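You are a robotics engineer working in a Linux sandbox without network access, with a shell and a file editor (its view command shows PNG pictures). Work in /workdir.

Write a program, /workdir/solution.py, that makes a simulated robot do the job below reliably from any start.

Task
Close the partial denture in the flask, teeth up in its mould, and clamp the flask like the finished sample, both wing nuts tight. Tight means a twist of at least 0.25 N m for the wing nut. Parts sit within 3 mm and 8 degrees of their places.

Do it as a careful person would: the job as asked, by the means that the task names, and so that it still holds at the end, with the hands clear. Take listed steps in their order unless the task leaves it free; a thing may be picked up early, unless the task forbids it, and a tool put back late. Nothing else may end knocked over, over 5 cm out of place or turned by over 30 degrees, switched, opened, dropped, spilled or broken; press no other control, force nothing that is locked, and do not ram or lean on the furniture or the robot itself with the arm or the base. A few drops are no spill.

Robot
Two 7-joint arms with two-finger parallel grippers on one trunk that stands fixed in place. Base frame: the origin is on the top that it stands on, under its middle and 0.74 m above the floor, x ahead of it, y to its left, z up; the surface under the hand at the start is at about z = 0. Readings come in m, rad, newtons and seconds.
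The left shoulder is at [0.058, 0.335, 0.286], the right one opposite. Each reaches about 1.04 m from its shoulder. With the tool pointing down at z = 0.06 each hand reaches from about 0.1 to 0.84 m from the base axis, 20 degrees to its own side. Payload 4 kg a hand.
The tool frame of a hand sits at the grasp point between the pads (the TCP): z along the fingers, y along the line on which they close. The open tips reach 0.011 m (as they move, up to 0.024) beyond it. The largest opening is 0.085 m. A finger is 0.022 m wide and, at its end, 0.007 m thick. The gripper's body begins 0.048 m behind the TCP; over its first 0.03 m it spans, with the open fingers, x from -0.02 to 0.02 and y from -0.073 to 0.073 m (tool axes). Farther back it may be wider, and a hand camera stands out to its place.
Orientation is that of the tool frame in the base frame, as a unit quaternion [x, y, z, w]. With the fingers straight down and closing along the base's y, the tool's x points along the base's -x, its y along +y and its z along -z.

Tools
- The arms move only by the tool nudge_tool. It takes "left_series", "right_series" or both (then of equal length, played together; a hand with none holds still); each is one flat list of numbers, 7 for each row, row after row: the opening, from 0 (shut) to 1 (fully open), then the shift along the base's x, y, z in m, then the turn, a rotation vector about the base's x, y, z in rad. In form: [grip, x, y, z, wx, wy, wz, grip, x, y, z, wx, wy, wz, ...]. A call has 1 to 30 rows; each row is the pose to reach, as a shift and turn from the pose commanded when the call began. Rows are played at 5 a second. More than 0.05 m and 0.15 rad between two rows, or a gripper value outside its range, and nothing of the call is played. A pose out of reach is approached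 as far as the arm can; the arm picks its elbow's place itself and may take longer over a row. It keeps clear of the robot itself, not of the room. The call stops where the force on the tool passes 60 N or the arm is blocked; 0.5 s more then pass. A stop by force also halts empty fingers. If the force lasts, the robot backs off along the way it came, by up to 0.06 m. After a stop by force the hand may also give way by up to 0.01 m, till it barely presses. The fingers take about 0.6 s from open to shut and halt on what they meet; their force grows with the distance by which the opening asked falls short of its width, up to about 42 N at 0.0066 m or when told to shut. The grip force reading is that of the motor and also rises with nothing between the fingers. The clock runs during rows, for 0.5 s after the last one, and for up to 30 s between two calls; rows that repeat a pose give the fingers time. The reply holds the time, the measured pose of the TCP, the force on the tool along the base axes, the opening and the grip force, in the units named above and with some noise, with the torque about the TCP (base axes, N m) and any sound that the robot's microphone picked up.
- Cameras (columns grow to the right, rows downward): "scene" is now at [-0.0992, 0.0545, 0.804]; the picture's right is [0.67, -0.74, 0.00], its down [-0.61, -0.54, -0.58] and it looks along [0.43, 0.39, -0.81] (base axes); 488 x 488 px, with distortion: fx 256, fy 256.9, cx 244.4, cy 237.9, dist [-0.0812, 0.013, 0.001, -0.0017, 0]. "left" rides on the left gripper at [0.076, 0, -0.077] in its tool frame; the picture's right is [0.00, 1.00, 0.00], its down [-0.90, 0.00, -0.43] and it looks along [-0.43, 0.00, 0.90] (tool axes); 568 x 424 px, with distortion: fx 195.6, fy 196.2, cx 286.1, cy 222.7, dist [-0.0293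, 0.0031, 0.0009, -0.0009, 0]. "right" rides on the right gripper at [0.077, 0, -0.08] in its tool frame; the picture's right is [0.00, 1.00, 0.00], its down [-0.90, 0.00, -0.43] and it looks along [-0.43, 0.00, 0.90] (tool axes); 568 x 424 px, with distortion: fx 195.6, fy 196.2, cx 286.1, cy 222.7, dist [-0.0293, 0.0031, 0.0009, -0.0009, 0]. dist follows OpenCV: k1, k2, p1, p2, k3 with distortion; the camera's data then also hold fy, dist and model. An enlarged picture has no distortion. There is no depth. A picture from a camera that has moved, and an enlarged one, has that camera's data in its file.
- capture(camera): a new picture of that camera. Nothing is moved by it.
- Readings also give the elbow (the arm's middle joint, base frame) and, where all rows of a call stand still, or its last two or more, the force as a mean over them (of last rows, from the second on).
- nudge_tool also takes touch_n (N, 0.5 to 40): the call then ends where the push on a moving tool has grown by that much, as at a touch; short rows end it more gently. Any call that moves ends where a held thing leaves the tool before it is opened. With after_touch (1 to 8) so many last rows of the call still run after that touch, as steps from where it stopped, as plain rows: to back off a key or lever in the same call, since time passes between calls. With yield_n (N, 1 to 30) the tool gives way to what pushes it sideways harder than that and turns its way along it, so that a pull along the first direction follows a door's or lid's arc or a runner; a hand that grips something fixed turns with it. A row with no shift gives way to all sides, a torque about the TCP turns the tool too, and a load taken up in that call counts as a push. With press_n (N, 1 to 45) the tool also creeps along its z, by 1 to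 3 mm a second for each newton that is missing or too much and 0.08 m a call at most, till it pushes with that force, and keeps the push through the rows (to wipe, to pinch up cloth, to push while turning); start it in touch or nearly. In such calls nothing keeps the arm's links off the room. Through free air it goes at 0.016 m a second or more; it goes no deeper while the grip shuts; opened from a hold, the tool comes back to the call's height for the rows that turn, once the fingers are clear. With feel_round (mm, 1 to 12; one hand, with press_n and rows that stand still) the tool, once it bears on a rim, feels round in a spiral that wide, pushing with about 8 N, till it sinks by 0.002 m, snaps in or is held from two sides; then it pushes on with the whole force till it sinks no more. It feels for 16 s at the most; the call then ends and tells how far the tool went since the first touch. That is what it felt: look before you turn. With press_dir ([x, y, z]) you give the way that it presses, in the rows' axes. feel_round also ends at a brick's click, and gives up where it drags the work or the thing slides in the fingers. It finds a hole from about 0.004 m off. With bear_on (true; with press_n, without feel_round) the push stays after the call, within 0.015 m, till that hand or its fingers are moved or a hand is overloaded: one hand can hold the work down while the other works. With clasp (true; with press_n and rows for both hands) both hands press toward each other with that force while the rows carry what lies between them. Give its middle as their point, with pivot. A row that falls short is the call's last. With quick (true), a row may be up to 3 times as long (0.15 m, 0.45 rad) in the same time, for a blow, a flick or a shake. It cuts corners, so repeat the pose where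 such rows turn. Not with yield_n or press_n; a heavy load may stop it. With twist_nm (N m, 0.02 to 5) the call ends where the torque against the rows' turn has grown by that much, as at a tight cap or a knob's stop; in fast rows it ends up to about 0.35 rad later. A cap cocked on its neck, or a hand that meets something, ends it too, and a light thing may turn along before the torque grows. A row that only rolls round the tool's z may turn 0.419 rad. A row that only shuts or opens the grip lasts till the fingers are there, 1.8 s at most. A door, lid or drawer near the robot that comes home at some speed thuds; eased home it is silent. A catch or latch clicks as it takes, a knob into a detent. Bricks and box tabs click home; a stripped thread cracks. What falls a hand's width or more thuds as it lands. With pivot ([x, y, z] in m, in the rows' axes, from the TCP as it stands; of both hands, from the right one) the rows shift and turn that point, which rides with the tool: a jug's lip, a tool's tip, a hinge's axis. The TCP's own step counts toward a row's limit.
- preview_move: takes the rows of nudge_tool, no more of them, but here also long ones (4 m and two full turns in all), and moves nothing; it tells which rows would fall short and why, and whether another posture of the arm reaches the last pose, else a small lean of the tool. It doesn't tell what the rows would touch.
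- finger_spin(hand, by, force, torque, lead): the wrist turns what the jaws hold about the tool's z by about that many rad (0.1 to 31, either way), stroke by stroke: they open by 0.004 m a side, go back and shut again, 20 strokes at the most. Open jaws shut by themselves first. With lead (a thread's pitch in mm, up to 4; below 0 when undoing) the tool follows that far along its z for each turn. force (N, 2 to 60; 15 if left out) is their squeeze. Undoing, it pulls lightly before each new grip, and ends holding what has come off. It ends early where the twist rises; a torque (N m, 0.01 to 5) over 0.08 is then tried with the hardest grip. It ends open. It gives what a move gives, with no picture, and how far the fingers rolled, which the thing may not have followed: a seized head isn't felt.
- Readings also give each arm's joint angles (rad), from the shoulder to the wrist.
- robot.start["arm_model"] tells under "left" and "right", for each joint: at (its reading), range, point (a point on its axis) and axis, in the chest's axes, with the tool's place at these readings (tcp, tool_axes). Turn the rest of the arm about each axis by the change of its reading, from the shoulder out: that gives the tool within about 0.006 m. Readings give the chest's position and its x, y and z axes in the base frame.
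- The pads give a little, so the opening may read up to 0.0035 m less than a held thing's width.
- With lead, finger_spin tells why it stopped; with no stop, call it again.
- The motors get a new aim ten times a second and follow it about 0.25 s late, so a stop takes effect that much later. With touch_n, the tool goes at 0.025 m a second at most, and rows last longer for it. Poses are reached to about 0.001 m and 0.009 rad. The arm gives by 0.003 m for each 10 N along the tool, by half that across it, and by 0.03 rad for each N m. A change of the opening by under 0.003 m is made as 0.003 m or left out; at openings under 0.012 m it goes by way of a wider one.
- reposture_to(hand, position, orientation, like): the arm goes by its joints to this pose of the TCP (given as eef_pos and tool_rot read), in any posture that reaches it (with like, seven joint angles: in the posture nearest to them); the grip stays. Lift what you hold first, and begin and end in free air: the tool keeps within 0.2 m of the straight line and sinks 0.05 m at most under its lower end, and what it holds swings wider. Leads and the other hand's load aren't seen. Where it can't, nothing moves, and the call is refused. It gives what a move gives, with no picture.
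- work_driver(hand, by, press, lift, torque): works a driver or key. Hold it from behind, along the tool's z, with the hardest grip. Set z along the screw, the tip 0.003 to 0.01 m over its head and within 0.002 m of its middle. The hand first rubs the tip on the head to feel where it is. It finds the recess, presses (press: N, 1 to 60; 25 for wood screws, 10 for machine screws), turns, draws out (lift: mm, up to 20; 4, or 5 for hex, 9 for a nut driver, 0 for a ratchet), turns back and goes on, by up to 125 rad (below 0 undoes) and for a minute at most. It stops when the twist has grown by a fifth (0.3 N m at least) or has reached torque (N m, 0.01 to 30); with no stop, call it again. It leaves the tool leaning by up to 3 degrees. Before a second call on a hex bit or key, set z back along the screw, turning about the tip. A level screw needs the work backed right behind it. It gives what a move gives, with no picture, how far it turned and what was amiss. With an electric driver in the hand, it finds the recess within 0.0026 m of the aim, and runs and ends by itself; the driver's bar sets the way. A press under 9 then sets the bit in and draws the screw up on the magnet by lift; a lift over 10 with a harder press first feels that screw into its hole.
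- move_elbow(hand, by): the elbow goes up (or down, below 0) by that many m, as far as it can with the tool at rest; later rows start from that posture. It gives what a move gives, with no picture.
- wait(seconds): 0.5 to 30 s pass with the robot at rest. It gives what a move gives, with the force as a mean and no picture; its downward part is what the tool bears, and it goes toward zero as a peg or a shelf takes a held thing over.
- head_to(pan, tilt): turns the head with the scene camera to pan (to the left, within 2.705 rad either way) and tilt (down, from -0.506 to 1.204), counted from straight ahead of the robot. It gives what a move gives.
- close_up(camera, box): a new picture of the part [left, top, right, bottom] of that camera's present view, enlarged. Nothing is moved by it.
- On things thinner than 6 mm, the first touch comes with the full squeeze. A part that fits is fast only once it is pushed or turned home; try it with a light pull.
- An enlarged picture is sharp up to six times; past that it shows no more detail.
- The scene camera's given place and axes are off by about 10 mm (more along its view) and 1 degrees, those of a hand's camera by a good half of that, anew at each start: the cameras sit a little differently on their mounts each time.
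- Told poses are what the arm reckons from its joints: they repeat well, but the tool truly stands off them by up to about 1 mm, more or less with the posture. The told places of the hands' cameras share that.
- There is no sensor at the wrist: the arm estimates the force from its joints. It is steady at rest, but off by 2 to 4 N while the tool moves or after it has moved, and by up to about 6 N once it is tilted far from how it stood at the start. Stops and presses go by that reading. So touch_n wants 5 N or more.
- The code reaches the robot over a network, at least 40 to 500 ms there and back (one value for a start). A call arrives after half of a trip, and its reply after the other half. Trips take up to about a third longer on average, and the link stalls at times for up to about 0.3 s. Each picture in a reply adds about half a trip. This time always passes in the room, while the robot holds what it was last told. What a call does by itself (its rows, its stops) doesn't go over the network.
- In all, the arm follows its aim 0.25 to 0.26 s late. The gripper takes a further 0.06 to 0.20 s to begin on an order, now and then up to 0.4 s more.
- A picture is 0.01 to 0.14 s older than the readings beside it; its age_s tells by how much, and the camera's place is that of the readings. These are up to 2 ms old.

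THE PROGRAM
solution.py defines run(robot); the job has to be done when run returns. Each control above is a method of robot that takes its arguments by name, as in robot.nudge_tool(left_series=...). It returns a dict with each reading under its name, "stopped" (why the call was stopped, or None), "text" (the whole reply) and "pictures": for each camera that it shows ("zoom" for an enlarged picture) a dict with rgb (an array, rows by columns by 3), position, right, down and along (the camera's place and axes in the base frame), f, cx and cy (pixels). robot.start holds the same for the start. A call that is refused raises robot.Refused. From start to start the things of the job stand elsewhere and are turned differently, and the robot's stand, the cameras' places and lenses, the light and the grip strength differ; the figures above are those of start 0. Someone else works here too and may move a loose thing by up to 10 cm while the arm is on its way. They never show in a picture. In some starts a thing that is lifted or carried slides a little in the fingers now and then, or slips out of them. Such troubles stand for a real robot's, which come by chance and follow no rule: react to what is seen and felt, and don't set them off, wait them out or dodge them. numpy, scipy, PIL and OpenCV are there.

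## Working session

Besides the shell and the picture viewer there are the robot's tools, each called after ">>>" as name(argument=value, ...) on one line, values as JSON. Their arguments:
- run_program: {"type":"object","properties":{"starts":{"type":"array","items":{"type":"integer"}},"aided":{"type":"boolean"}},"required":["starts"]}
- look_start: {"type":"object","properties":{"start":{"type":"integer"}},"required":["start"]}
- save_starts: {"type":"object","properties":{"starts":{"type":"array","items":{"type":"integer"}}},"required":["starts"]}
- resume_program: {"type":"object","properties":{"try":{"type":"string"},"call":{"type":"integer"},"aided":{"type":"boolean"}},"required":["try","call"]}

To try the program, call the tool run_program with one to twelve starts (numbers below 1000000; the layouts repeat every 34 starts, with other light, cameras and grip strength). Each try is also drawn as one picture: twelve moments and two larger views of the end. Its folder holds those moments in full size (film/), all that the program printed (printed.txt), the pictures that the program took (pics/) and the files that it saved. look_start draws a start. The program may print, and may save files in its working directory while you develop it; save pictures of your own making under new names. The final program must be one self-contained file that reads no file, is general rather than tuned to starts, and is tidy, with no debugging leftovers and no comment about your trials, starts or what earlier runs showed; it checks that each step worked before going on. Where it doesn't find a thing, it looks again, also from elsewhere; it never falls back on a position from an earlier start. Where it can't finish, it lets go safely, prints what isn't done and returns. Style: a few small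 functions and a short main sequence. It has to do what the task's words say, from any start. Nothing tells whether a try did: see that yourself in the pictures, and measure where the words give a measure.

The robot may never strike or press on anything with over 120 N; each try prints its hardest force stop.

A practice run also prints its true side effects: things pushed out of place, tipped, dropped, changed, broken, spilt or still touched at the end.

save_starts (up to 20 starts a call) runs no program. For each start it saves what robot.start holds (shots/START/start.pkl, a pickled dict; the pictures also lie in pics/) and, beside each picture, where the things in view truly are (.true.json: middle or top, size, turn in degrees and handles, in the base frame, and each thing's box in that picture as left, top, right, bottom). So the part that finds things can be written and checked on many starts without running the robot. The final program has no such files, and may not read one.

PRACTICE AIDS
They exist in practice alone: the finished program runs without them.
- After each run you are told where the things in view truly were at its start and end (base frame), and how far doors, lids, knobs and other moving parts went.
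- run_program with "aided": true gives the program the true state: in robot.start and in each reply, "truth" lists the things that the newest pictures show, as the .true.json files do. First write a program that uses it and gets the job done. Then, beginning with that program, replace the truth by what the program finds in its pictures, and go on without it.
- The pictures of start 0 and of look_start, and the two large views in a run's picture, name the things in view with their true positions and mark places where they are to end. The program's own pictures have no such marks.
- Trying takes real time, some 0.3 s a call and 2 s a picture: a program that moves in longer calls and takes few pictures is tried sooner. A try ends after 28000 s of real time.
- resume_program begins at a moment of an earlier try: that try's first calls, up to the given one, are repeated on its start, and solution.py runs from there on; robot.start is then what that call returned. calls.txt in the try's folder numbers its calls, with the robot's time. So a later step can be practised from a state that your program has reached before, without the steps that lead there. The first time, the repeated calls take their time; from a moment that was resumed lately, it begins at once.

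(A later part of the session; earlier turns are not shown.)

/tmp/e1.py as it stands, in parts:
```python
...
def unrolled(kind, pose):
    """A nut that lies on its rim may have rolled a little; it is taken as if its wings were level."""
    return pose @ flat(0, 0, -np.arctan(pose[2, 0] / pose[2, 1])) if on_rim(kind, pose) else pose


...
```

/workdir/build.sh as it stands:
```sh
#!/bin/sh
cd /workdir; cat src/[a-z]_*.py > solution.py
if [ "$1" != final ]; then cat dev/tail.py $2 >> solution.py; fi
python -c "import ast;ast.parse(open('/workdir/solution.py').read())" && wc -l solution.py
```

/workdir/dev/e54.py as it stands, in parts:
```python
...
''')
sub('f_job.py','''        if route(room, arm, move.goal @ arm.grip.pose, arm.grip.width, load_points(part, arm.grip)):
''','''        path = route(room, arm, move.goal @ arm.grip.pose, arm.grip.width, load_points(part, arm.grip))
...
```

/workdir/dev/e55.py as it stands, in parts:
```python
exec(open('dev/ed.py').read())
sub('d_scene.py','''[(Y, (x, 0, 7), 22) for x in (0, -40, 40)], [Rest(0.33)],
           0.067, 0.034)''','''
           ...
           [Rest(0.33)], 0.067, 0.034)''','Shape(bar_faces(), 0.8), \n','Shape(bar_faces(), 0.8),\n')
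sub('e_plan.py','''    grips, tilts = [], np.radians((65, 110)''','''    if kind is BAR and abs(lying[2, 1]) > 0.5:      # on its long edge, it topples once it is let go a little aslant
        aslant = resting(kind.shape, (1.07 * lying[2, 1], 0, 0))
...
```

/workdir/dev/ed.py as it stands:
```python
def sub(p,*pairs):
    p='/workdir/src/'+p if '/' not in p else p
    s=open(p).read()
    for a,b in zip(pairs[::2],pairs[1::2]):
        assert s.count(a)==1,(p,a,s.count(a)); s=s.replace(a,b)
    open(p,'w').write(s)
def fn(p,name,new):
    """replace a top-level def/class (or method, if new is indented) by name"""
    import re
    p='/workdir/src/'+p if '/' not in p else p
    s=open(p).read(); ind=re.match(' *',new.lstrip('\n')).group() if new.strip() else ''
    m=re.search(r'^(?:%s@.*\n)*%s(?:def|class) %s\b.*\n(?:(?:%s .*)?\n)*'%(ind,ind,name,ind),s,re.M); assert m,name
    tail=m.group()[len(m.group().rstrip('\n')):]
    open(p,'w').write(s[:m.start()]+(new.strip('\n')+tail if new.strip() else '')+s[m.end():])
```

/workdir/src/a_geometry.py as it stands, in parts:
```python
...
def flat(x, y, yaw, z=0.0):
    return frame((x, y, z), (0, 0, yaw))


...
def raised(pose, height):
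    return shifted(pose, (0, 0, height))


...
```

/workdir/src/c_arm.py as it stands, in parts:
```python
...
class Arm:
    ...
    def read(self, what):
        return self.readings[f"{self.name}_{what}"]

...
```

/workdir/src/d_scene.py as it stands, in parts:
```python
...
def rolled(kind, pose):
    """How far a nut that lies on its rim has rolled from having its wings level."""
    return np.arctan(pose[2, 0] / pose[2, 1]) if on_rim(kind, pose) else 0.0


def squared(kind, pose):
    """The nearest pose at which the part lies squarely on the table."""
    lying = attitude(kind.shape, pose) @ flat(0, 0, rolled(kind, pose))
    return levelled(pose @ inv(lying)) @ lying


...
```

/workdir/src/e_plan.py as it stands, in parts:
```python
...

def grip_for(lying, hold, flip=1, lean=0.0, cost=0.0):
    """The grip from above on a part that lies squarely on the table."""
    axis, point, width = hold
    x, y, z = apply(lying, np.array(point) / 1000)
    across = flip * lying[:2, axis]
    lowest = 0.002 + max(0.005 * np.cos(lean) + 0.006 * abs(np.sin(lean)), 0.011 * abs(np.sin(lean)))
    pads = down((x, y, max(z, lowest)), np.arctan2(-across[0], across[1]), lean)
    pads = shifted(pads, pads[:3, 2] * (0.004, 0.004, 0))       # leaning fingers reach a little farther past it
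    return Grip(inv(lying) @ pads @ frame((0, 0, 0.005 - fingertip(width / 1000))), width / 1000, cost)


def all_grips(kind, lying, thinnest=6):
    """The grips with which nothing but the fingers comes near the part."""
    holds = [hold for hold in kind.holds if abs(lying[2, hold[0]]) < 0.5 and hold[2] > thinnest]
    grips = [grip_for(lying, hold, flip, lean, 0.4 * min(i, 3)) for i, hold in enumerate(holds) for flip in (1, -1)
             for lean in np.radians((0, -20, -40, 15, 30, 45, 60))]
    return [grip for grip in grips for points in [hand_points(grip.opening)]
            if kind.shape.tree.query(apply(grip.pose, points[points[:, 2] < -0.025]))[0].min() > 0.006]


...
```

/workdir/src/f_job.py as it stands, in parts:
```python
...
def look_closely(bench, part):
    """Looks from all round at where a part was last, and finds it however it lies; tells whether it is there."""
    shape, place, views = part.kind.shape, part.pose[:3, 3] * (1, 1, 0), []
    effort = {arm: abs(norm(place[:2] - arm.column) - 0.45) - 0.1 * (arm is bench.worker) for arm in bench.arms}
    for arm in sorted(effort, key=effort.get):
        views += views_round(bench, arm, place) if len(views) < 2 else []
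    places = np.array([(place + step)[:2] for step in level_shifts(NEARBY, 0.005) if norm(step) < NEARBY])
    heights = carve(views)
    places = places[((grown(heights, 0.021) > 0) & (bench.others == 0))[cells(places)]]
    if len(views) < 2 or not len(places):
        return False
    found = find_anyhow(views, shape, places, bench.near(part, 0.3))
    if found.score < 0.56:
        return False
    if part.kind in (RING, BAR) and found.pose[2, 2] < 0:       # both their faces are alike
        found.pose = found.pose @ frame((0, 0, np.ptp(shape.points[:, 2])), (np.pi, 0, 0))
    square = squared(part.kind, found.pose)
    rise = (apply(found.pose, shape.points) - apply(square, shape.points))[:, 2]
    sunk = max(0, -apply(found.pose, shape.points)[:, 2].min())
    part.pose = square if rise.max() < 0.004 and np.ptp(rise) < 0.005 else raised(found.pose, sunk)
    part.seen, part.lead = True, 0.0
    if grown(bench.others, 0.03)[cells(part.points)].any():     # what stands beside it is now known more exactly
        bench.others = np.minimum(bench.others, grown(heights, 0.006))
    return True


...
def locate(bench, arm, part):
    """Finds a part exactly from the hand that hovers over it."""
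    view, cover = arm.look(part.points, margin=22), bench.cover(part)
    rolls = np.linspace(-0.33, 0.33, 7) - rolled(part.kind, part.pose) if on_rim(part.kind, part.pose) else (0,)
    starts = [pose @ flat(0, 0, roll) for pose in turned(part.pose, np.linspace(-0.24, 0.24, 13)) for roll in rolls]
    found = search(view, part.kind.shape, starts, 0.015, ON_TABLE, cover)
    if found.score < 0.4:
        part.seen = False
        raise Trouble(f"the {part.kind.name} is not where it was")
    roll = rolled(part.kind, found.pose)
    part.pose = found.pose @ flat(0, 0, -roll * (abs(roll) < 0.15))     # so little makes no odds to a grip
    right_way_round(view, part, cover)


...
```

>>> run_program(starts=[1000,1003,1006,1009,1012,1015,1018,1021,1024,1027,1030,1033])

```text
start 1000: the program ran to its end; ended at 1199 s after 753 calls; force stops 0; side effects: none; picture: runs/054_start1000/film.png
truly, at the start (base frame, m): flask clamp middle [0.433, 0.522, 0.047], turned -119.0 degrees; lower flask half middle [0.477, 0.279, 0.016], turned 92.0 degrees; partial denture middle [0.577, 0.644, 0.008], turned -73.0 degrees; flask ring middle [0.561, 0.736, 0.012], turned -102.0 degrees; flask lid middle [0.187, 0.312, 0.008], turned 151.0 degrees; pressure bar middle [0.282, 0.324, 0.005], turned 104.0 degrees; wing nut middle [0.297, 0.65, 0.009], turned 141.0 degrees; wing nut middle [0.539, 0.498, 0.009], turned -71.0 degrees; folded yellow t-shirt middle [0.402, -0.155, 0.031], turned 91.0 degrees; folded yellow t-shirt middle [0.399, -0.159, 0.01], turned 89.0 degrees; pumice tub middle [0.014, 0.16, 0.05], turned 110.0 degrees; finished sample middle [0.154, 0.47, 0.049], turned 105.0 degrees
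truly, at the end (base frame, m): flask clamp middle [0.431, 0.523, 0.047], turned -118.0 degrees; lower flask half middle [0.431, 0.523, 0.028], turned -118.0 degrees; partial denture middle [0.431, 0.524, 0.037], turned -118.0 degrees; flask ring middle [0.431, 0.524, 0.046], turned -118.0 degrees; flask lid middle [0.431, 0.524, 0.059], turned -118.0 degrees; pressure bar middle [0.431, 0.524, 0.072], turned 62.0 degrees; wing nut middle [0.459, 0.574, 0.087], turned 118.0 degrees; wing nut middle [0.403, 0.472, 0.087], turned -76.0 degrees; finished sample middle [0.154, 0.47, 0.049], turned 105.0 degrees; sample sign middle [0.039, 0.47, 0.081], turned 90.0 degrees; gauze box middle [0.004, 0.69, 0.03], turned 81.0 degrees
truly, parts that move: teal box right back ear turns from 90 (shut) to 0 (open) degrees: 0 at the start, 0 to 0 on the way, 0 at the end; teal box right lid wing turns from 90 (shut) to 0 (open) degrees: 0 at the start, 0 to 0 on the way, 0 at the end; teal box right side turns from 90 (shut) to 0 (open) degrees: -0 at the start, -0 to -0 on the way, -0 at the end
Trouble: the flask lid slipped out of the fingers
Trouble: the flask lid slipped out of the fingers
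Trouble: the flask lid slipped out of the fingers
Trouble: the wing nut slipped out of the fingers
Trouble: the wing nut slipped out of the fingers
The denture is closed in the flask, and both wing nuts are tight.

start 1003: the program ran to its end; ended at 1548 s after 831 calls; force stops 0; side effects: none; picture: runs/054_start1003/film.png
truly, at the start (base frame, m): flask clamp middle [0.334, -0.379, 0.047], turned 60.0 degrees; lower flask half middle [0.007, -0.193, 0.016], turned 57.0 degrees; partial denture middle [0.254, -0.19, 0.008], turned -156.0 degrees; flask ring middle [0.433, -0.48, 0.012], turned 90.0 degrees; flask lid middle [0.309, -0.036, 0.008], turned 133.0 degrees; pressure bar middle [0.196, -0.258, 0.005], turned -59.0 degrees; wing nut middle [0.207, -0.517, 0.009], turned -109.0 degrees; wing nut middle [0.203, -0.418, 0.009], turned 100.0 degrees; sample sign middle [0.517, -0.077, 0.081], turned -45.0 degrees; finished sample middle [0.436, -0.158, 0.049], turned -30.0 degrees; pumice tub middle [0.315, 0.16, 0.05], turned -25.0 degrees
truly, at the end (base frame, m): flask clamp middle [0.334, -0.379, 0.047], turned 59.0 degrees; lower flask half middle [0.335, -0.378, 0.028], turned 60.0 degrees; partial denture middle [0.334, -0.379, 0.037], turned 60.0 degrees; flask ring middle [0.335, -0.378, 0.046], turned -120.0 degrees; flask lid middle [0.335, -0.378, 0.059], turned 59.0 degrees; pressure bar middle [0.335, -0.379, 0.072], turned 59.0 degrees; wing nut middle [0.364, -0.329, 0.087], turned 109.0 degrees; wing nut middle [0.305, -0.429, 0.087], turned -78.0 degrees; mask box middle [0.262, 0.488, 0.04], turned 139.0 degrees
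truly, parts that move: teal box inner wall turns from 90 (shut) to 0 (open) degrees: -0 at the start, -0 to -0 on the way, -0 at the end; teal box wall top turns from 90 (shut) to 0 (open) degrees: -0 at the start, -0 to -0 on the way, -0 at the end; teal box front wall turns from 90 (shut) to 0 (open) degrees: -0 at the start, -0 to -0 on the way, -0 at the end
Trouble: the flask ring slipped out of the fingers
Trouble: the flask lid slipped out of the fingers
Trouble: the flask lid does not sit in the fingers as it should
Trouble: the fingers did not close on the wing nut
Trouble: the wing nut slipped out of the fingers
The denture is closed in the flask, and both wing nuts are tight.

start 1006: the program ran to its end; ended at 1606 s after 1802 calls; force stops 0; side effects: none; picture: runs/054_start1006/film.png
truly, at the start (base frame, m): flask clamp middle [0.031, -0.16, 0.047], turned 114.0 degrees; lower flask half middle [0.036, 0.206, 0.016], turned 69.0 degrees; partial denture middle [0.114, 0.072, 0.008], turned -88.0 degrees; flask ring middle [0.183, -0.153, 0.012], turned -69.0 degrees; flask lid middle [0.176, -0.012, 0.008], turned 177.0 degrees; pressure bar middle [0.278, 0.046, 0.005], turned -113.0 degrees; wing nut middle [0.22, -0.308, 0.009], turned 41.0 degrees; wing nut middle [-0.043, -0.37, 0.009], turned -94.0 degrees; sample sign middle [0.511, -0.12, 0.081], turned -90.0 degrees; finished sample middle [0.396, -0.12, 0.049], turned -75.0 degrees; gauze box middle [0.546, -0.34, 0.03], turned -99.0 degrees; pumice tub middle [0.536, 0.19, 0.05], turned -70.0 degrees
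truly, at the end (base frame, m): flask clamp middle [0.338, 0.217, 0.047], turned 80.0 degrees; lower flask half middle [0.338, 0.218, 0.028], turned 80.0 degrees; flask ring middle [0.338, 0.218, 0.046], turned -100.0 degrees; flask lid middle [0.338, 0.218, 0.06], turned 80.0 degrees; pressure bar middle [0.339, 0.217, 0.072], turned -100.0 degrees; wing nut middle [0.22, -0.308, 0.009], turned 41.0 degrees; wing nut middle [-0.02, -0.352, 0.009], turned 28.0 degrees; folded yellow t-shirt middle [0.148, 0.505, 0.031], turned -89.0 degrees; folded yellow t-shirt middle [0.151, 0.509, 0.01], turned -91.0 degrees
Trouble: the right hand was held up on its way
Trouble: the fingers did not close on the wing nut
Trouble: the wing nut is not where it was
Trouble: the right hand was held up on its way
Trouble: the fingers did not close on the wing nut
Trouble: the fingers did not close on the wing nut
Trouble: the right hand was held up on its way
Trouble: the fingers did not close on the wing nut
Trouble: the fingers did not close on the wing nut
Trouble: the right hand was held up on its way
Trouble: the right hand was held up on its way
Stopped, as the right hand was held up on its way. Not done: the wing nut is not in its place; the wing nut is not in its place

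start 1009: the program ran to its end; ended at 1173 s after 731 calls; force stops 0; side effects: none; picture: runs/054_start1009/film.png
truly, at the start (base frame, m): flask clamp middle [0.12, -0.156, 0.047], turned 66.0 degrees; lower flask half middle [0.119, 0.077, 0.016], turned -173.0 degrees; partial denture middle [-0.005, -0.269, 0.008], turned -54.0 degrees; flask ring middle [0.206, -0.345, 0.012], turned 177.0 degrees; flask lid middle [0.078, 0.207, 0.008], turned -99.0 degrees; pressure bar middle [0.228, 0.014, 0.005], turned -113.0 degrees; wing nut middle [0.23, -0.26, 0.009], turned 160.0 degrees; wing nut middle [0.009, -0.211, 0.009], turned -40.0 degrees; sample sign middle [0.511, -0.12, 0.081], turned -90.0 degrees; finished sample middle [0.396, -0.12, 0.049], turned -75.0 degrees; pumice tub middle [0.536, 0.19, 0.05], turned -70.0 degrees; gauze box middle [0.546, -0.34, 0.03], turned -99.0 degrees
truly, at the end (base frame, m): flask clamp middle [0.259, -0.176, 0.047], turned -42.0 degrees; lower flask half middle [0.259, -0.176, 0.028], turned 138.0 degrees; flask ring middle [0.259, -0.176, 0.046], turned 138.0 degrees; flask lid middle [0.259, -0.176, 0.059], turned -42.0 degrees; pressure bar middle [0.26, -0.176, 0.072], turned -42.0 degrees; wing nut middle [0.302, -0.215, 0.087], turned -176.0 degrees; wing nut middle [0.216, -0.137, 0.087], turned -175.0 degrees; folded yellow t-shirt middle [0.148, 0.505, 0.031], turned -89.0 degrees; folded yellow t-shirt middle [0.151, 0.509, 0.01], turned -91.0 degrees
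Trouble: the left hand was held up on its way
Trouble: the pressure bar is not where it was
The denture is closed in the flask, and both wing nuts are tight.

start 1012: the program ran to its end; ended at 1139 s after 665 calls; force stops 0; side effects: none; picture: runs/054_start1012/film.png
truly, at the start (base frame, m): flask clamp middle [0.358, 0.47, 0.047], turned 95.0 degrees; lower flask half middle [0.479, 0.351, 0.016], turned 35.0 degrees; partial denture middle [0.272, 0.561, 0.008], turned -153.0 degrees; flask ring middle [0.473, 0.667, 0.012], turned 161.0 degrees; flask lid middle [0.167, 0.314, 0.008], turned 4.0 degrees; pressure bar middle [0.362, 0.281, 0.005], turned 127.0 degrees; wing nut middle [0.4, 0.596, 0.009], turned 21.0 degrees; wing nut middle [0.272, 0.692, 0.009], turned 164.0 degrees; folded yellow t-shirt middle [0.352, -0.105, 0.031], turned 91.0 degrees; folded yellow t-shirt middle [0.349, -0.109, 0.01], turned 89.0 degrees; finished sample middle [0.104, 0.52, 0.049], turned 105.0 degrees
truly, at the end (base frame, m): flask clamp middle [0.353, 0.47, 0.047], turned 96.0 degrees; lower flask half middle [0.353, 0.469, 0.028], turned 96.0 degrees; partial denture middle [0.353, 0.469, 0.037], turned 95.0 degrees; flask ring middle [0.354, 0.469, 0.046], turned -84.0 degrees; flask lid middle [0.354, 0.47, 0.059], turned 96.0 degrees; pressure bar middle [0.354, 0.47, 0.072], turned -84.0 degrees; wing nut middle [0.348, 0.528, 0.087], turned -54.0 degrees; wing nut middle [0.359, 0.412, 0.087], turned 112.0 degrees; finished sample middle [0.104, 0.52, 0.049], turned 105.0 degrees; sample sign middle [-0.011, 0.52, 0.081], turned 90.0 degrees
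truly, parts that move: teal box right back ear turns from 90 (shut) to 0 (open) degrees: 0 at the start, 0 to 0 on the way, 0 at the end
Trouble: the flask ring slipped out of the fingers
Trouble: the pressure bar is not where it was
The denture is closed in the flask, and both wing nuts are tight.

start 1015: the program ran to its end; ended at 887 s after 620 calls; force stops 0; side effects: none; picture: runs/054_start1015/film.png
truly, at the start (base frame, m): flask clamp middle [0.443, 0.579, 0.047], turned 11.0 degrees; lower flask half middle [0.419, 0.255, 0.016], turned -79.0 degrees; partial denture middle [0.483, 0.353, 0.008], turned 140.0 degrees; flask ring middle [0.297, 0.588, 0.012], turned 10.0 degrees; flask lid middle [0.363, 0.429, 0.008], turned -70.0 degrees; pressure bar middle [0.289, 0.322, 0.005], turned 94.0 degrees; wing nut middle [0.257, 0.758, 0.009], turned 48.0 degrees; wing nut middle [0.208, 0.478, 0.009], turned 175.0 degrees; folded yellow t-shirt middle [0.352, -0.105, 0.031], turned 91.0 degrees; folded yellow t-shirt middle [0.349, -0.109, 0.01], turned 89.0 degrees; finished sample middle [0.104, 0.52, 0.049], turned 105.0 degrees
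truly, at the end (base frame, m): flask clamp middle [0.439, 0.584, 0.047], turned 6.0 degrees; lower flask half middle [0.439, 0.584, 0.028], turned 6.0 degrees; partial denture middle [0.438, 0.584, 0.037], turned 6.0 degrees; flask ring middle [0.439, 0.585, 0.046], turned 7.0 degrees; flask lid middle [0.439, 0.585, 0.059], turned 7.0 degrees; pressure bar middle [0.439, 0.584, 0.072], turned 7.0 degrees; wing nut middle [0.381, 0.578, 0.087], turned 48.0 degrees; wing nut middle [0.496, 0.591, 0.087], turned -135.0 degrees; finished sample middle [0.104, 0.52, 0.049], turned 105.0 degrees; sample sign middle [-0.011, 0.52, 0.081], turned 90.0 degrees
truly, parts that move: teal box right back ear turns from 90 (shut) to 0 (open) degrees: 0 at the start, 0 to 0 on the way, 0 at the end
Trouble: the lower flask half is not where it was
Trouble: the flask lid slipped out of the fingers
The denture is closed in the flask, and both wing nuts are tight.

start 1018: the program ran to its end; ended at 1114 s after 628 calls; force stops 0; side effects: none; picture: runs/054_start1018/film.png
truly, at the start (base frame, m): flask clamp middle [0.121, 0.639, 0.047], turned -132.0 degrees; lower flask half middle [0.329, 0.363, 0.016], turned -72.0 degrees; partial denture middle [0.366, 0.579, 0.008], turned 163.0 degrees; flask ring middle [0.33, 0.493, 0.012], turned 112.0 degrees; flask lid middle [0.009, 0.212, 0.008], turned 34.0 degrees; pressure bar middle [0.209, 0.366, 0.005], turned 90.0 degrees; wing nut middle [0.322, 0.706, 0.009], turned -146.0 degrees; folded yellow t-shirt middle [0.202, -0.155, 0.031], turned 91.0 degrees; folded yellow t-shirt middle [0.199, -0.159, 0.01], turned 89.0 degrees
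truly, at the end (base frame, m): flask clamp middle [0.117, 0.641, 0.047], turned -134.0 degrees; lower flask half middle [0.117, 0.64, 0.028], turned 47.0 degrees; partial denture middle [0.117, 0.64, 0.037], turned 47.0 degrees; flask ring middle [0.117, 0.64, 0.046], turned 47.0 degrees; flask lid middle [0.117, 0.641, 0.059], turned 47.0 degrees; pressure bar middle [0.118, 0.641, 0.072], turned 47.0 degrees; wing nut middle [0.077, 0.599, 0.087], turned -98.0 degrees; wing nut middle [0.157, 0.683, 0.087], turned -90.0 degrees
Trouble: the fingers did not close on the wing nut
The denture is closed in the flask, and both wing nuts are tight.

start 1021: the program ran to its end; ended at 1298 s after 940 calls; force stops 0; side effects: none; picture: runs/054_start1021/film.png
truly, at the start (base frame, m): flask clamp middle [0.52, 0.403, 0.047], turned -89.0 degrees; lower flask half middle [0.456, 0.187, 0.016], turned -72.0 degrees; partial denture middle [0.413, 0.732, 0.008], turned 143.0 degrees; flask ring middle [0.329, 0.524, 0.012], turned -170.0 degrees; flask lid middle [0.185, 0.286, 0.008], turned -74.0 degrees; pressure bar middle [0.295, 0.35, 0.005], turned 117.0 degrees; wing nut middle [0.397, 0.364, 0.009], turned 63.0 degrees; wing nut middle [0.449, 0.65, 0.009], turned 21.0 degrees; folded yellow t-shirt middle [0.402, -0.155, 0.031], turned 91.0 degrees; folded yellow t-shirt middle [0.399, -0.159, 0.01], turned 89.0 degrees; finished sample middle [0.154, 0.47, 0.049], turned 105.0 degrees
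truly, at the end (base frame, m): flask clamp middle [0.518, 0.403, 0.047], turned -90.0 degrees; lower flask half middle [0.518, 0.403, 0.028], turned 91.0 degrees; partial denture middle [0.519, 0.403, 0.037], turned 91.0 degrees; flask ring middle [0.518, 0.403, 0.046], turned -89.0 degrees; flask lid middle [0.518, 0.404, 0.059], turned -89.0 degrees; pressure bar middle [0.517, 0.404, 0.072], turned -90.0 degrees; wing nut middle [0.517, 0.461, 0.087], turned -30.0 degrees; wing nut middle [0.518, 0.345, 0.087], turned 138.0 degrees; finished sample middle [0.154, 0.47, 0.049], turned 105.0 degrees; sample sign middle [0.039, 0.47, 0.081], turned 90.0 degrees; gauze box middle [0.004, 0.69, 0.03], turned 81.0 degrees
truly, parts that move: teal box right back ear turns from 90 (shut) to 0 (open) degrees: 0 at the start, 0 to 0 on the way, 0 at the end; teal box right lid wing turns from 90 (shut) to 0 (open) degrees: 0 at the start, 0 to 0 on the way, 0 at the end; teal box right side turns from 90 (shut) to 0 (open) degrees: -0 at the start, -0 to -0 on the way, -0 at the end; teal box lid turns from 90 (shut) to 0 (open) degrees: 0 at the start, 0 to 0 on the way, 0 at the end; teal box lid flap turns from 90 (shut) to 0 (open) degrees: 0 at the start, 0 to 0 on the way, 0 at the end; teal box back wall turns from 90 (shut) to 0 (open) degrees: -0 at the start, -0 to -0 on the way, -0 at the end
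Trouble: the lower flask half slipped out of the fingers
Trouble: not found: lower flask half
Trouble: the wing nut is not where it was
Trouble: the wing nut slipped out of the fingers
The denture is closed in the flask, and both wing nuts are tight.

start 1024: the program ran to its end; ended at 900 s after 615 calls; force stops 0; side effects: none; picture: runs/054_start1024/film.png
truly, at the start (base frame, m): flask clamp middle [0.364, 0.5, 0.047], turned 90.0 degrees; lower flask half middle [0.407, 0.652, 0.016], turned -6.0 degrees; partial denture middle [0.441, 0.47, 0.008], turned 159.0 degrees; flask ring middle [0.275, 0.664, 0.012], turned 45.0 degrees; flask lid middle [0.467, 0.384, 0.008], turned 25.0 degrees; pressure bar middle [0.276, 0.366, 0.005], turned 85.0 degrees; wing nut middle [0.257, 0.538, 0.009], turned -18.0 degrees; wing nut middle [0.34, 0.358, 0.009], turned -148.0 degrees; folded yellow t-shirt middle [0.352, -0.105, 0.031], turned 91.0 degrees; folded yellow t-shirt middle [0.349, -0.109, 0.01], turned 89.0 degrees; finished sample middle [0.104, 0.52, 0.049], turned 105.0 degrees
truly, at the end (base frame, m): flask clamp middle [0.358, 0.499, 0.047], turned 87.0 degrees; lower flask half middle [0.359, 0.499, 0.028], turned 87.0 degrees; partial denture middle [0.358, 0.498, 0.037], turned 88.0 degrees; flask ring middle [0.358, 0.499, 0.046], turned 87.0 degrees; flask lid middle [0.358, 0.499, 0.059], turned 87.0 degrees; pressure bar middle [0.358, 0.499, 0.072], turned 87.0 degrees; wing nut middle [0.361, 0.557, 0.087], turned 118.0 degrees; wing nut middle [0.356, 0.441, 0.087], turned 133.0 degrees; finished sample middle [0.104, 0.52, 0.049], turned 105.0 degrees; sample sign middle [-0.011, 0.52, 0.081],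 turned 90.0 degrees
truly, parts that move: teal box right back ear turns from 90 (shut) to 0 (open) degrees: 0 at the start, 0 to 0 on the way, 0 at the end
The denture is closed in the flask, and both wing nuts are tight.

start 1027: the program ran to its end; ended at 874 s after 591 calls; force stops 0; side effects: none; picture: runs/054_start1027/film.png
truly, at the start (base frame, m): flask clamp middle [0.37, 0.39, 0.047], turned 86.0 degrees; lower flask half middle [0.504, 0.294, 0.016], turned 6.0 degrees; partial denture middle [0.524, 0.674, 0.008], turned -92.0 degrees; flask ring middle [0.294, 0.788, 0.012], turned -1.0 degrees; flask lid middle [0.444, 0.549, 0.008], turned 52.0 degrees; pressure bar middle [0.229, 0.485, 0.005], turned 121.0 degrees; wing nut middle [0.378, 0.669, 0.009], turned -109.0 degrees; wing nut middle [0.469, 0.453, 0.009], turned -17.0 degrees; folded yellow t-shirt middle [0.352, -0.105, 0.031], turned 91.0 degrees; folded yellow t-shirt middle [0.349, -0.109, 0.01], turned 89.0 degrees
truly, at the end (base frame, m): flask clamp middle [0.364, 0.389, 0.047], turned 81.0 degrees; lower flask half middle [0.364, 0.388, 0.028], turned 81.0 degrees; partial denture middle [0.364, 0.388, 0.037], turned 82.0 degrees; flask ring middle [0.364, 0.388, 0.046], turned 81.0 degrees; flask lid middle [0.364, 0.388, 0.059], turned 81.0 degrees; pressure bar middle [0.364, 0.388, 0.072], turned 81.0 degrees; wing nut middle [0.373, 0.446, 0.087], turned 128.0 degrees; wing nut middle [0.355, 0.331, 0.087], turned -61.0 degrees; finished sample middle [0.104, 0.52, 0.049], turned 105.0 degrees; sample sign middle [-0.011, 0.52, 0.081], turned 90.0 degrees
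truly, parts that move: teal box right back ear turns from 90 (shut) to 0 (open) degrees: 0 at the start, 0 to 0 on the way, 0 at the end
The denture is closed in the flask, and both wing nuts are tight.

start 1030: the program ran to its end; ended at 781 s after 543 calls; force stops 0; side effects: none; picture: runs/054_start1030/film.png
truly, at the start (base frame, m): flask clamp middle [0.284, 0.552, 0.047], turned -143.0 degrees; lower flask half middle [0.504, 0.569, 0.016], turned -22.0 degrees; flask ring middle [0.409, 0.748, 0.012], turned -148.0 degrees; flask lid middle [0.474, 0.306, 0.008], turned -76.0 degrees; pressure bar middle [0.332, 0.37, 0.005], turned 96.0 degrees; wing nut middle [0.407, 0.492, 0.009], turned 135.0 degrees; wing nut middle [0.498, 0.723, 0.009], turned -19.0 degrees; folded yellow t-shirt middle [0.352, -0.105, 0.031], turned 91.0 degrees; folded yellow t-shirt middle [0.349, -0.109, 0.01], turned 89.0 degrees; finished sample middle [0.104, 0.52, 0.049], turned 105.0 degrees
truly, at the end (base frame, m): flask clamp middle [0.295, 0.566, 0.047], turned -82.0 degrees; lower flask half middle [0.295, 0.566, 0.028], turned 98.0 degrees; flask ring middle [0.295, 0.566, 0.046], turned -82.0 degrees; flask lid middle [0.296, 0.567, 0.059], turned 98.0 degrees; pressure bar middle [0.295, 0.566, 0.072], turned 99.0 degrees; wing nut middle [0.287, 0.623, 0.087], turned 145.0 degrees; wing nut middle [0.303, 0.509, 0.087], turned -35.0 degrees; finished sample middle [0.104, 0.52, 0.049], turned 105.0 degrees; sample sign middle [-0.011, 0.52, 0.081], turned 90.0 degrees
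Trouble: the fingers did not close on the denture
The denture is closed in the flask, and both wing nuts are tight.

start 1033: the program ran to its end; ended at 961 s after 652 calls; force stops 0; side effects: none; picture: runs/054_start1033/film.png
truly, at the start (base frame, m): flask clamp middle [0.191, -0.438, 0.047], turned -149.0 degrees; lower flask half middle [0.344, -0.32, 0.016], turned -160.0 degrees; partial denture middle [0.221, -0.61, 0.008], turned 31.0 degrees; flask ring middle [0.289, -0.528, 0.012], turned 18.0 degrees; flask lid middle [0.116, -0.217, 0.008], turned 135.0 degrees; pressure bar middle [0.21, -0.189, 0.005], turned -39.0 degrees; wing nut middle [0.367, -0.436, 0.009], turned -127.0 degrees; wing nut middle [0.396, -0.538, 0.009], turned -84.0 degrees; sample sign middle [0.482, -0.112, 0.081], turned -45.0 degrees; finished sample middle [0.4, -0.194, 0.049], turned -30.0 degrees; pumice tub middle [0.28, 0.124, 0.05], turned -25.0 degrees
truly, at the end (base frame, m): flask clamp middle [0.488, -0.431, 0.047], turned 180.0 degrees; lower flask half middle [0.487, -0.431, 0.028], turned -180.0 degrees; flask ring middle [0.487, -0.431, 0.046], turned 0.0 degrees; flask lid middle [0.488, -0.432, 0.059], turned 0.0 degrees; pressure bar middle [0.489, -0.431, 0.072], turned 179.0 degrees; wing nut middle [0.546, -0.432, 0.087], turned -138.0 degrees; wing nut middle [0.43, -0.431, 0.087], turned -145.0 degrees; mask box middle [0.226, 0.453, 0.04], turned 139.0 degrees
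truly, parts that move: teal box right front ear turns from 90 (shut) to 0 (open) degrees: -0 at the start, -0 to -0 on the way, -0 at the end; teal box right side turns from 90 (shut) to 0 (open) degrees: -0 at the start, -0 to -0 on the way, -0 at the end
The denture is closed in the flask, and both wing nuts are tight.
```

```bash
cd /workdir && ./build.sh dev
```

```text
2043 solution.py
```

>>> run_program(starts=[1006], aided=true)

```text
start 1006: the program ran to its end; ended at 1928 s after 2023 calls; force stops 0; side effects: none; picture: runs/055_start1006/film.png
truly, at the start (base frame, m): flask clamp middle [0.031, -0.16, 0.047], turned 114.0 degrees; lower flask half middle [0.036, 0.206, 0.016], turned 69.0 degrees; partial denture middle [0.114, 0.072, 0.008], turned -88.0 degrees; flask ring middle [0.183, -0.153, 0.012], turned -69.0 degrees; flask lid middle [0.176, -0.012, 0.008], turned 177.0 degrees; pressure bar middle [0.278, 0.046, 0.005], turned -113.0 degrees; wing nut middle [0.22, -0.308, 0.009], turned 41.0 degrees; wing nut middle [-0.043, -0.37, 0.009], turned -94.0 degrees; sample sign middle [0.511, -0.12, 0.081], turned -90.0 degrees; finished sample middle [0.396, -0.12, 0.049], turned -75.0 degrees; gauze box middle [0.546, -0.34, 0.03], turned -99.0 degrees; pumice tub middle [0.536, 0.19, 0.05], turned -70.0 degrees
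truly, at the end (base frame, m): flask clamp middle [0.336, 0.216, 0.047], turned 78.0 degrees; lower flask half middle [0.337, 0.217, 0.028], turned 78.0 degrees; flask ring middle [0.337, 0.217, 0.046], turned -102.0 degrees; flask lid middle [0.337, 0.218, 0.059], turned 78.0 degrees; pressure bar middle [0.337, 0.216, 0.072], turned -102.0 degrees; wing nut middle [0.348, 0.273, 0.087], turned 120.0 degrees; wing nut middle [0.325, 0.159, 0.087], turned -70.0 degrees; folded yellow t-shirt middle [0.148, 0.505, 0.031], turned -89.0 degrees; folded yellow t-shirt middle [0.151, 0.509, 0.01], turned -91.0 degrees
Trouble: the left hand was held up on its way
Trouble: the left arm found no way to where it was needed
Trouble: the right hand was held up on its way
Trouble: the flask ring slipped out of the fingers
Trouble: the fingers did not close on the wing nut
Trouble: the wing nut is not where it was
Trouble: the fingers did not close on the wing nut
Trouble: the fingers did not close on the wing nut
Trouble: the right hand was held up on its way
Trouble: the fingers did not close on the wing nut
Trouble: the right hand was held up on its way
Trouble: the wing nut lies otherwise than it seemed
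Trouble: the right hand was held up on its way
The denture is closed in the flask, and both wing nuts are tight.
```

```bash
cd /workdir && grep -v "move_elbow\|lead\|preview:\|REFUSED" runs/055_start1006/log.txt | awk '/MOVE wing nut/{f=1} f' | grep -v "  at .* 2[01][0-9]\.[0-9] |\|  at .* 3[23][0-9]\.[0-9] |" | cut -c1-175 | head -64; grep -B3 "left hand was held\|found no way" runs/055_start1006/log.txt | cut -c1-200 | head -14
```

```text
 514.6 MOVE wing nut right relay w18 r0.27 tw21 lean-40 -> r0.38 tw-44 [289.7 -164.2 8.5 | -40.0 -0.0 90.0] (real 550s, previews 139)
 522.4   at right [-43.4 -378.6 79.6 | -95.1 40.0 180.0] [-105.   36.   15.  139.   11.   43.   15.] elbow 0.63
 522.4   o031 wing nut 0.48 [-32.9 -370.9 8.5 | -94.5 -0.1 90.0] err [-0.3 -0.1 -0.5] yaw -0 tilt 90
 530.2   shut 0.0121
 530.2 PRINT Trouble: the fingers did not close on the wing nut
 608.0 ANY3 wing nut 5 1311 0.64 [-34.4 -371.0 9.0 | 87.0 -2.6 -92.9] err [ 0.1  0.5 -0.5] yaw 181 tilt 90 (real 670s)
 608.0 STATE 491
 648.9 MOVE wing nut right relay w18 r0.28 tw21 lean-43 -> r0.38 tw-44 [289.7 -164.2 8.5 | 140.0 0.0 -90.0] (real 700s, previews 206)
 657.3   at right [-43.7 -380.8 78.8 | -93.3 42.6 -179.8] [-104.   38.   14.  138.   11.   45.   15.] elbow 0.62
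 657.3   o032 wing nut 0.30 [-35.2 -375.7 8.5 | 90.0 18.9 -90.0] err [-0.7 -4.7 -0.5] yaw 184 tilt 90
 657.3 PRINT Trouble: the wing nut is not where it was
 698.3 ANY4 wing nut 4 1325 0.80 [-33.9 -370.8 6.9 | -94.3 1.5 94.7] err [ 0.7  1.1 -2.9] yaw -0 tilt 90 (real 772s)
 698.3 STATE 560
 739.6 MOVE wing nut right relay w18 r0.30 tw-161 lean46 -> r0.53 tw134 [200.5 64.9 8.5 | 0.0 0.0 90.0] (real 812s, previews 264)
 751.4   at right [-42.4 -381.1 78.3 | 85.3 -46.4 -179.6] [ -74.   55.   57.  136.  -21.   52. -122.] elbow 0.52
 751.4   o033 wing nut 0.51 [-34.9 -371.2 8.5 | -94.2 6.3 90.0] err [-0.4  0.6 -0.5] yaw -0 tilt 90
 759.4   shut 0.0123
 759.4 PRINT Trouble: the fingers did not close on the wing nut
 799.3 IDENT 24 views
 799.3     clamp [338.6 217.0 0.0 | 80.0 0.0 0.0] err [ 0.6  1.  -0.1] yaw -0 tilt 0
 842.1 ANY5 wing nut 4 1293 0.78 [-34.7 -370.7 7.3 | 85.5 1.7 -92.8] err [ 1.8  1.1 -2.2] yaw 179 tilt 90 (real 934s)
 842.1 STATE 689
 895.5 MOVE wing nut right relay w18 r0.34 tw-163 lean58 -> r0.54 tw-172 [244.8 -145.3 8.5 | -120.0 0.0 -90.0] (real 1107s, previews 411)
 918.8   at right [-44.3 -381.9 76.5 | 85.3 -58.6 -179.9] [ -72.   68.   58.  128.  -22.   64. -120.] elbow 0.44
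 918.8   o034 wing nut 0.54 [-36.2 -370.9 8.5 | 86.4 0.0 -90.0] err [ 0.3  0.7 -0.5] yaw 180 tilt 90
 924.4   shut 0.0121
 924.4 PRINT Trouble: the fingers did not close on the wing nut
 969.5 ANY6 wing nut 4 1275 0.83 [-37.0 -369.7 5.6 | 86.0 -5.8 -89.6] err [ 1.5  1.  -3.4] yaw 180 tilt 90 (real 1191s)
 969.5 STATE 861
1015.9 MOVE wing nut right relay w18 r0.26 tw-156 lean36 -> r0.40 tw130 [251.5 -66.1 8.5 | 160.0 0.0 -90.0] (real 1272s, previews 504)
1030.3   at right [-46.3 -377.5 80.7 | 86.3 -35.8 -179.8] [ -72.   50.   69.  143.  -28.   46. -107.] elbow 0.55
1030.3   o035 wing nut 0.61 [-38.3 -370.6 8.5 | 86.3 -6.3 -90.0] err [ 0.2  0.  -0.6] yaw 180 tilt 90
1032.3     reply nudge_tool ['right hand out of reach, approached as far as the arm can: row 1 (row 1: joint 4 at its end (1 is at the shoulder); short by 0.011 m and 0.052 ra
1032.3 PRINT Trouble: the right hand was held up on its way
1034.9 STATE 946
1056.4 MOVE wing nut right relay w18 r0.30 tw-159 lean45 -> r0.53 tw134 [200.5 64.9 8.5 | 180.0 0.0 -90.0] (real 1377s, previews 635)
1071.2   at right [-48.6 -380.6 78.6 | 86.4 -45.2 -179.8] [ -87.   45.   39.  136.   -5.   47. -143.] elbow 0.58
1071.2   o036 wing nut 0.58 [-38.4 -370.5 8.5 | 86.2 -6.3 -90.0] err [ 0.1  0.2 -0.5] yaw 180 tilt 90
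1079.6   shut 0.0123
1079.6 PRINT Trouble: the fingers did not close on the wing nut
1119.1 IDENT 24 views
1119.1     clamp [338.9 216.8 0.0 | 79.9 0.0 0.0] err [ 0.9  0.8 -0.1] yaw -0 tilt 0
1162.1 ANY7 wing nut 4 1255 0.83 [-37.9 -369.5 6.4 | -93.4 6.8 89.9] err [ 1.6  1.1 -2.5] yaw -0 tilt 90 (real 1495s)
1162.1 STATE 1165
1201.4 MOVE wing nut right relay w18 r0.26 tw-156 lean37 -> r0.40 tw130 [251.5 -66.1 8.5 | -20.0 0.0 90.0] (real 1542s, previews 689)
1215.3   at right [-47.8 -379.5 80.3 | 86.4 -36.8 -179.8] [ -75.   47.   62.  142.  -22.   44. -115.] elbow 0.57
1215.3   o037 wing nut 0.61 [-39.3 -370.7 8.4 | -93.3 6.3 90.0] err [ 0.2 -0.1 -0.6] yaw -0 tilt 90
1216.9     reply nudge_tool ['right hand out of reach, approached as far as the arm can: row 1 (row 1: joint 4 at its end (1 is at the shoulder); short by 0.011 m and 0.052 ra
1216.9 PRINT Trouble: the right hand was held up on its way
1219.3 STATE 1205
1243.5 MOVE wing nut right relay w18 r0.34 tw-162 lean60 -> r0.54 tw-172 [244.8 -145.3 8.5 | 60.0 0.0 90.0] (real 1656s, previews 832)
1260.6   at right [-49.2 -382.8 75.9 | 86.5 -60.2 -179.5] [ -94.   54.   24.  126.    3.   59. -158.] elbow 0.53
1260.6   o038 wing nut 0.55 [-39.2 -370.1 8.4 | -93.3 12.6 90.0] err [ 0.3  0.6 -0.6] yaw -0 tilt 90
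1260.6 PRINT Trouble: the wing nut lies otherwise than it seemed
1263.5 STATE 1355
1273.8 MOVE wing nut right relay w18 r0.25 tw26 lean-33 -> r0.32 tw-56 [289.7 -164.2 8.5 | -40.0 -0.0 90.0] (real 1674s, previews 836)
1282.1   at right [-47.5 -379.2 80.3 | -93.4 32.7 -180.0] [-104.   30.   20.  144.   10.   37.   21.] elbow 0.65
1282.1   o039 wing nut 0.51 [-39.3 -371.1 8.7 | -93.5 6.4 90.0] err [ 0.2 -0.5 -0.3] yaw -1 tilt 90
1283.8     reply nudge_tool ['right hand out of reach, approached as far as the arm can: row 1 (row 1: joint 4 at its end (1 is at the shoulder); short by 0.008 m and 0.07 rad
1283.8 PRINT Trouble: the right hand was held up on its way
1319.9 IDENT 24 views
1319.9     clamp [338.7 217.1 0.0 | 80.0 0.0 0.0] err [ 0.7  1.1 -0.1] yaw -0 tilt 0
1319.9 STATE 1407
1343.7 MOVE wing nut right setup w40 r0.28 tw170 lean30 -> r0.33 tw-49 [257.5 -178.0 2.7 | -140.0 0.0 20.0] (real 1918s, previews 1016)
  97.2     preview: left hand would fall short: row 14, 15 (row 14: the arm would meet the other arm; short by 0.025 m and 0.052 rad; another posture of the arm reaches the last pose)
  97.2     preview: left hand would fall short: row 13, 14, 15 (row 13: the arm would meet the other arm; short by 0.078 m and 0.192 rad; another posture of the arm reaches the last pose)
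 110.5     reply nudge_tool ['left hand out of reach, approached as far as the arm can: row 5 (row 5: the arm would meet the other arm; short by 0.005 m and 0.017 rad)']
 110.5 PRINT Trouble: the left hand was held up on its way
--
 118.0     preview: left hand would fall short: row 1, 2 (row 1: the arm would meet the other arm; short by 0.006 m and 0.0 rad; another posture of the arm reaches the last pose)
 118.0     preview: left hand would fall short: row 1 (row 1: the arm would meet the other arm; short by 0.011 m and 0.0 rad; another posture of the arm reaches the last pose)
 118.0     preview: left hand would fall short: row 1 (row 1: the arm would meet the other arm; short by 0.006 m and 0.0 rad; another posture of the arm reaches the last pose)
 118.0 PRINT Trouble: the left arm found no way to where it was needed
```

```bash
cd /workdir && python - <<'E'
exec(open('dev/ed.py').read())
sub('d_scene.py','''def squared(kind, pose):''','''def unrolled(kind, pose):
    """The pose without a roll that is too slight to matter to a grip."""
    roll = rolled(kind, pose)
    return pose @ flat(0, 0, -roll * (abs(roll) < 0.15))


def squared(kind, pose):''')
sub('f_job.py','''    roll = rolled(part.kind, found.pose)
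    part.pose = found.pose @ flat(0, 0, -roll * (abs(roll) < 0.15))     # so little makes no odds to a grip
''','''    part.pose = unrolled(part.kind, found.pose)
''',
'''    part.pose = square if rise.max() < 0.004 and np.ptp(rise) < 0.005 else raised(found.pose, sunk)
''','''    part.pose = unrolled(part.kind, square if rise.max() < 0.004 and np.ptp(rise) < 0.005 else raised(found.pose, sunk))
''')
sub('e_plan.py','''def grip_for(lying, hold, flip=1, lean=0.0, cost=0.0):''','''def grip_for(lying, hold, flip=1, lean=0.0, **options):''',
'''width / 1000, cost)''','''width / 1000, **options)''',
'''    grips = [grip_for(lying, hold, flip, lean, 0.4 * min(i, 3)) for i, hold in enumerate(holds) for flip in (1, -1)
             for lean in np.radians((0, -20, -40, 15, 30, 45, 60))]''',
'''    grips = [grip_for(lying, hold, flip, lean, cost=0.4 * min(i, 3), leeway=0.007) for i, hold in enumerate(holds)
             for flip in (1, -1) for lean in np.radians((0, -20, -40, 15, 30, 45, 60))]''')
E
./build.sh final; python dev/lint.py; ./build.sh dev
```

```text
1918 solution.py
unused run
long fn find_anyhow 25
long fn take_nut 27
lines >120: 0  >130: []
2048 solution.py
```

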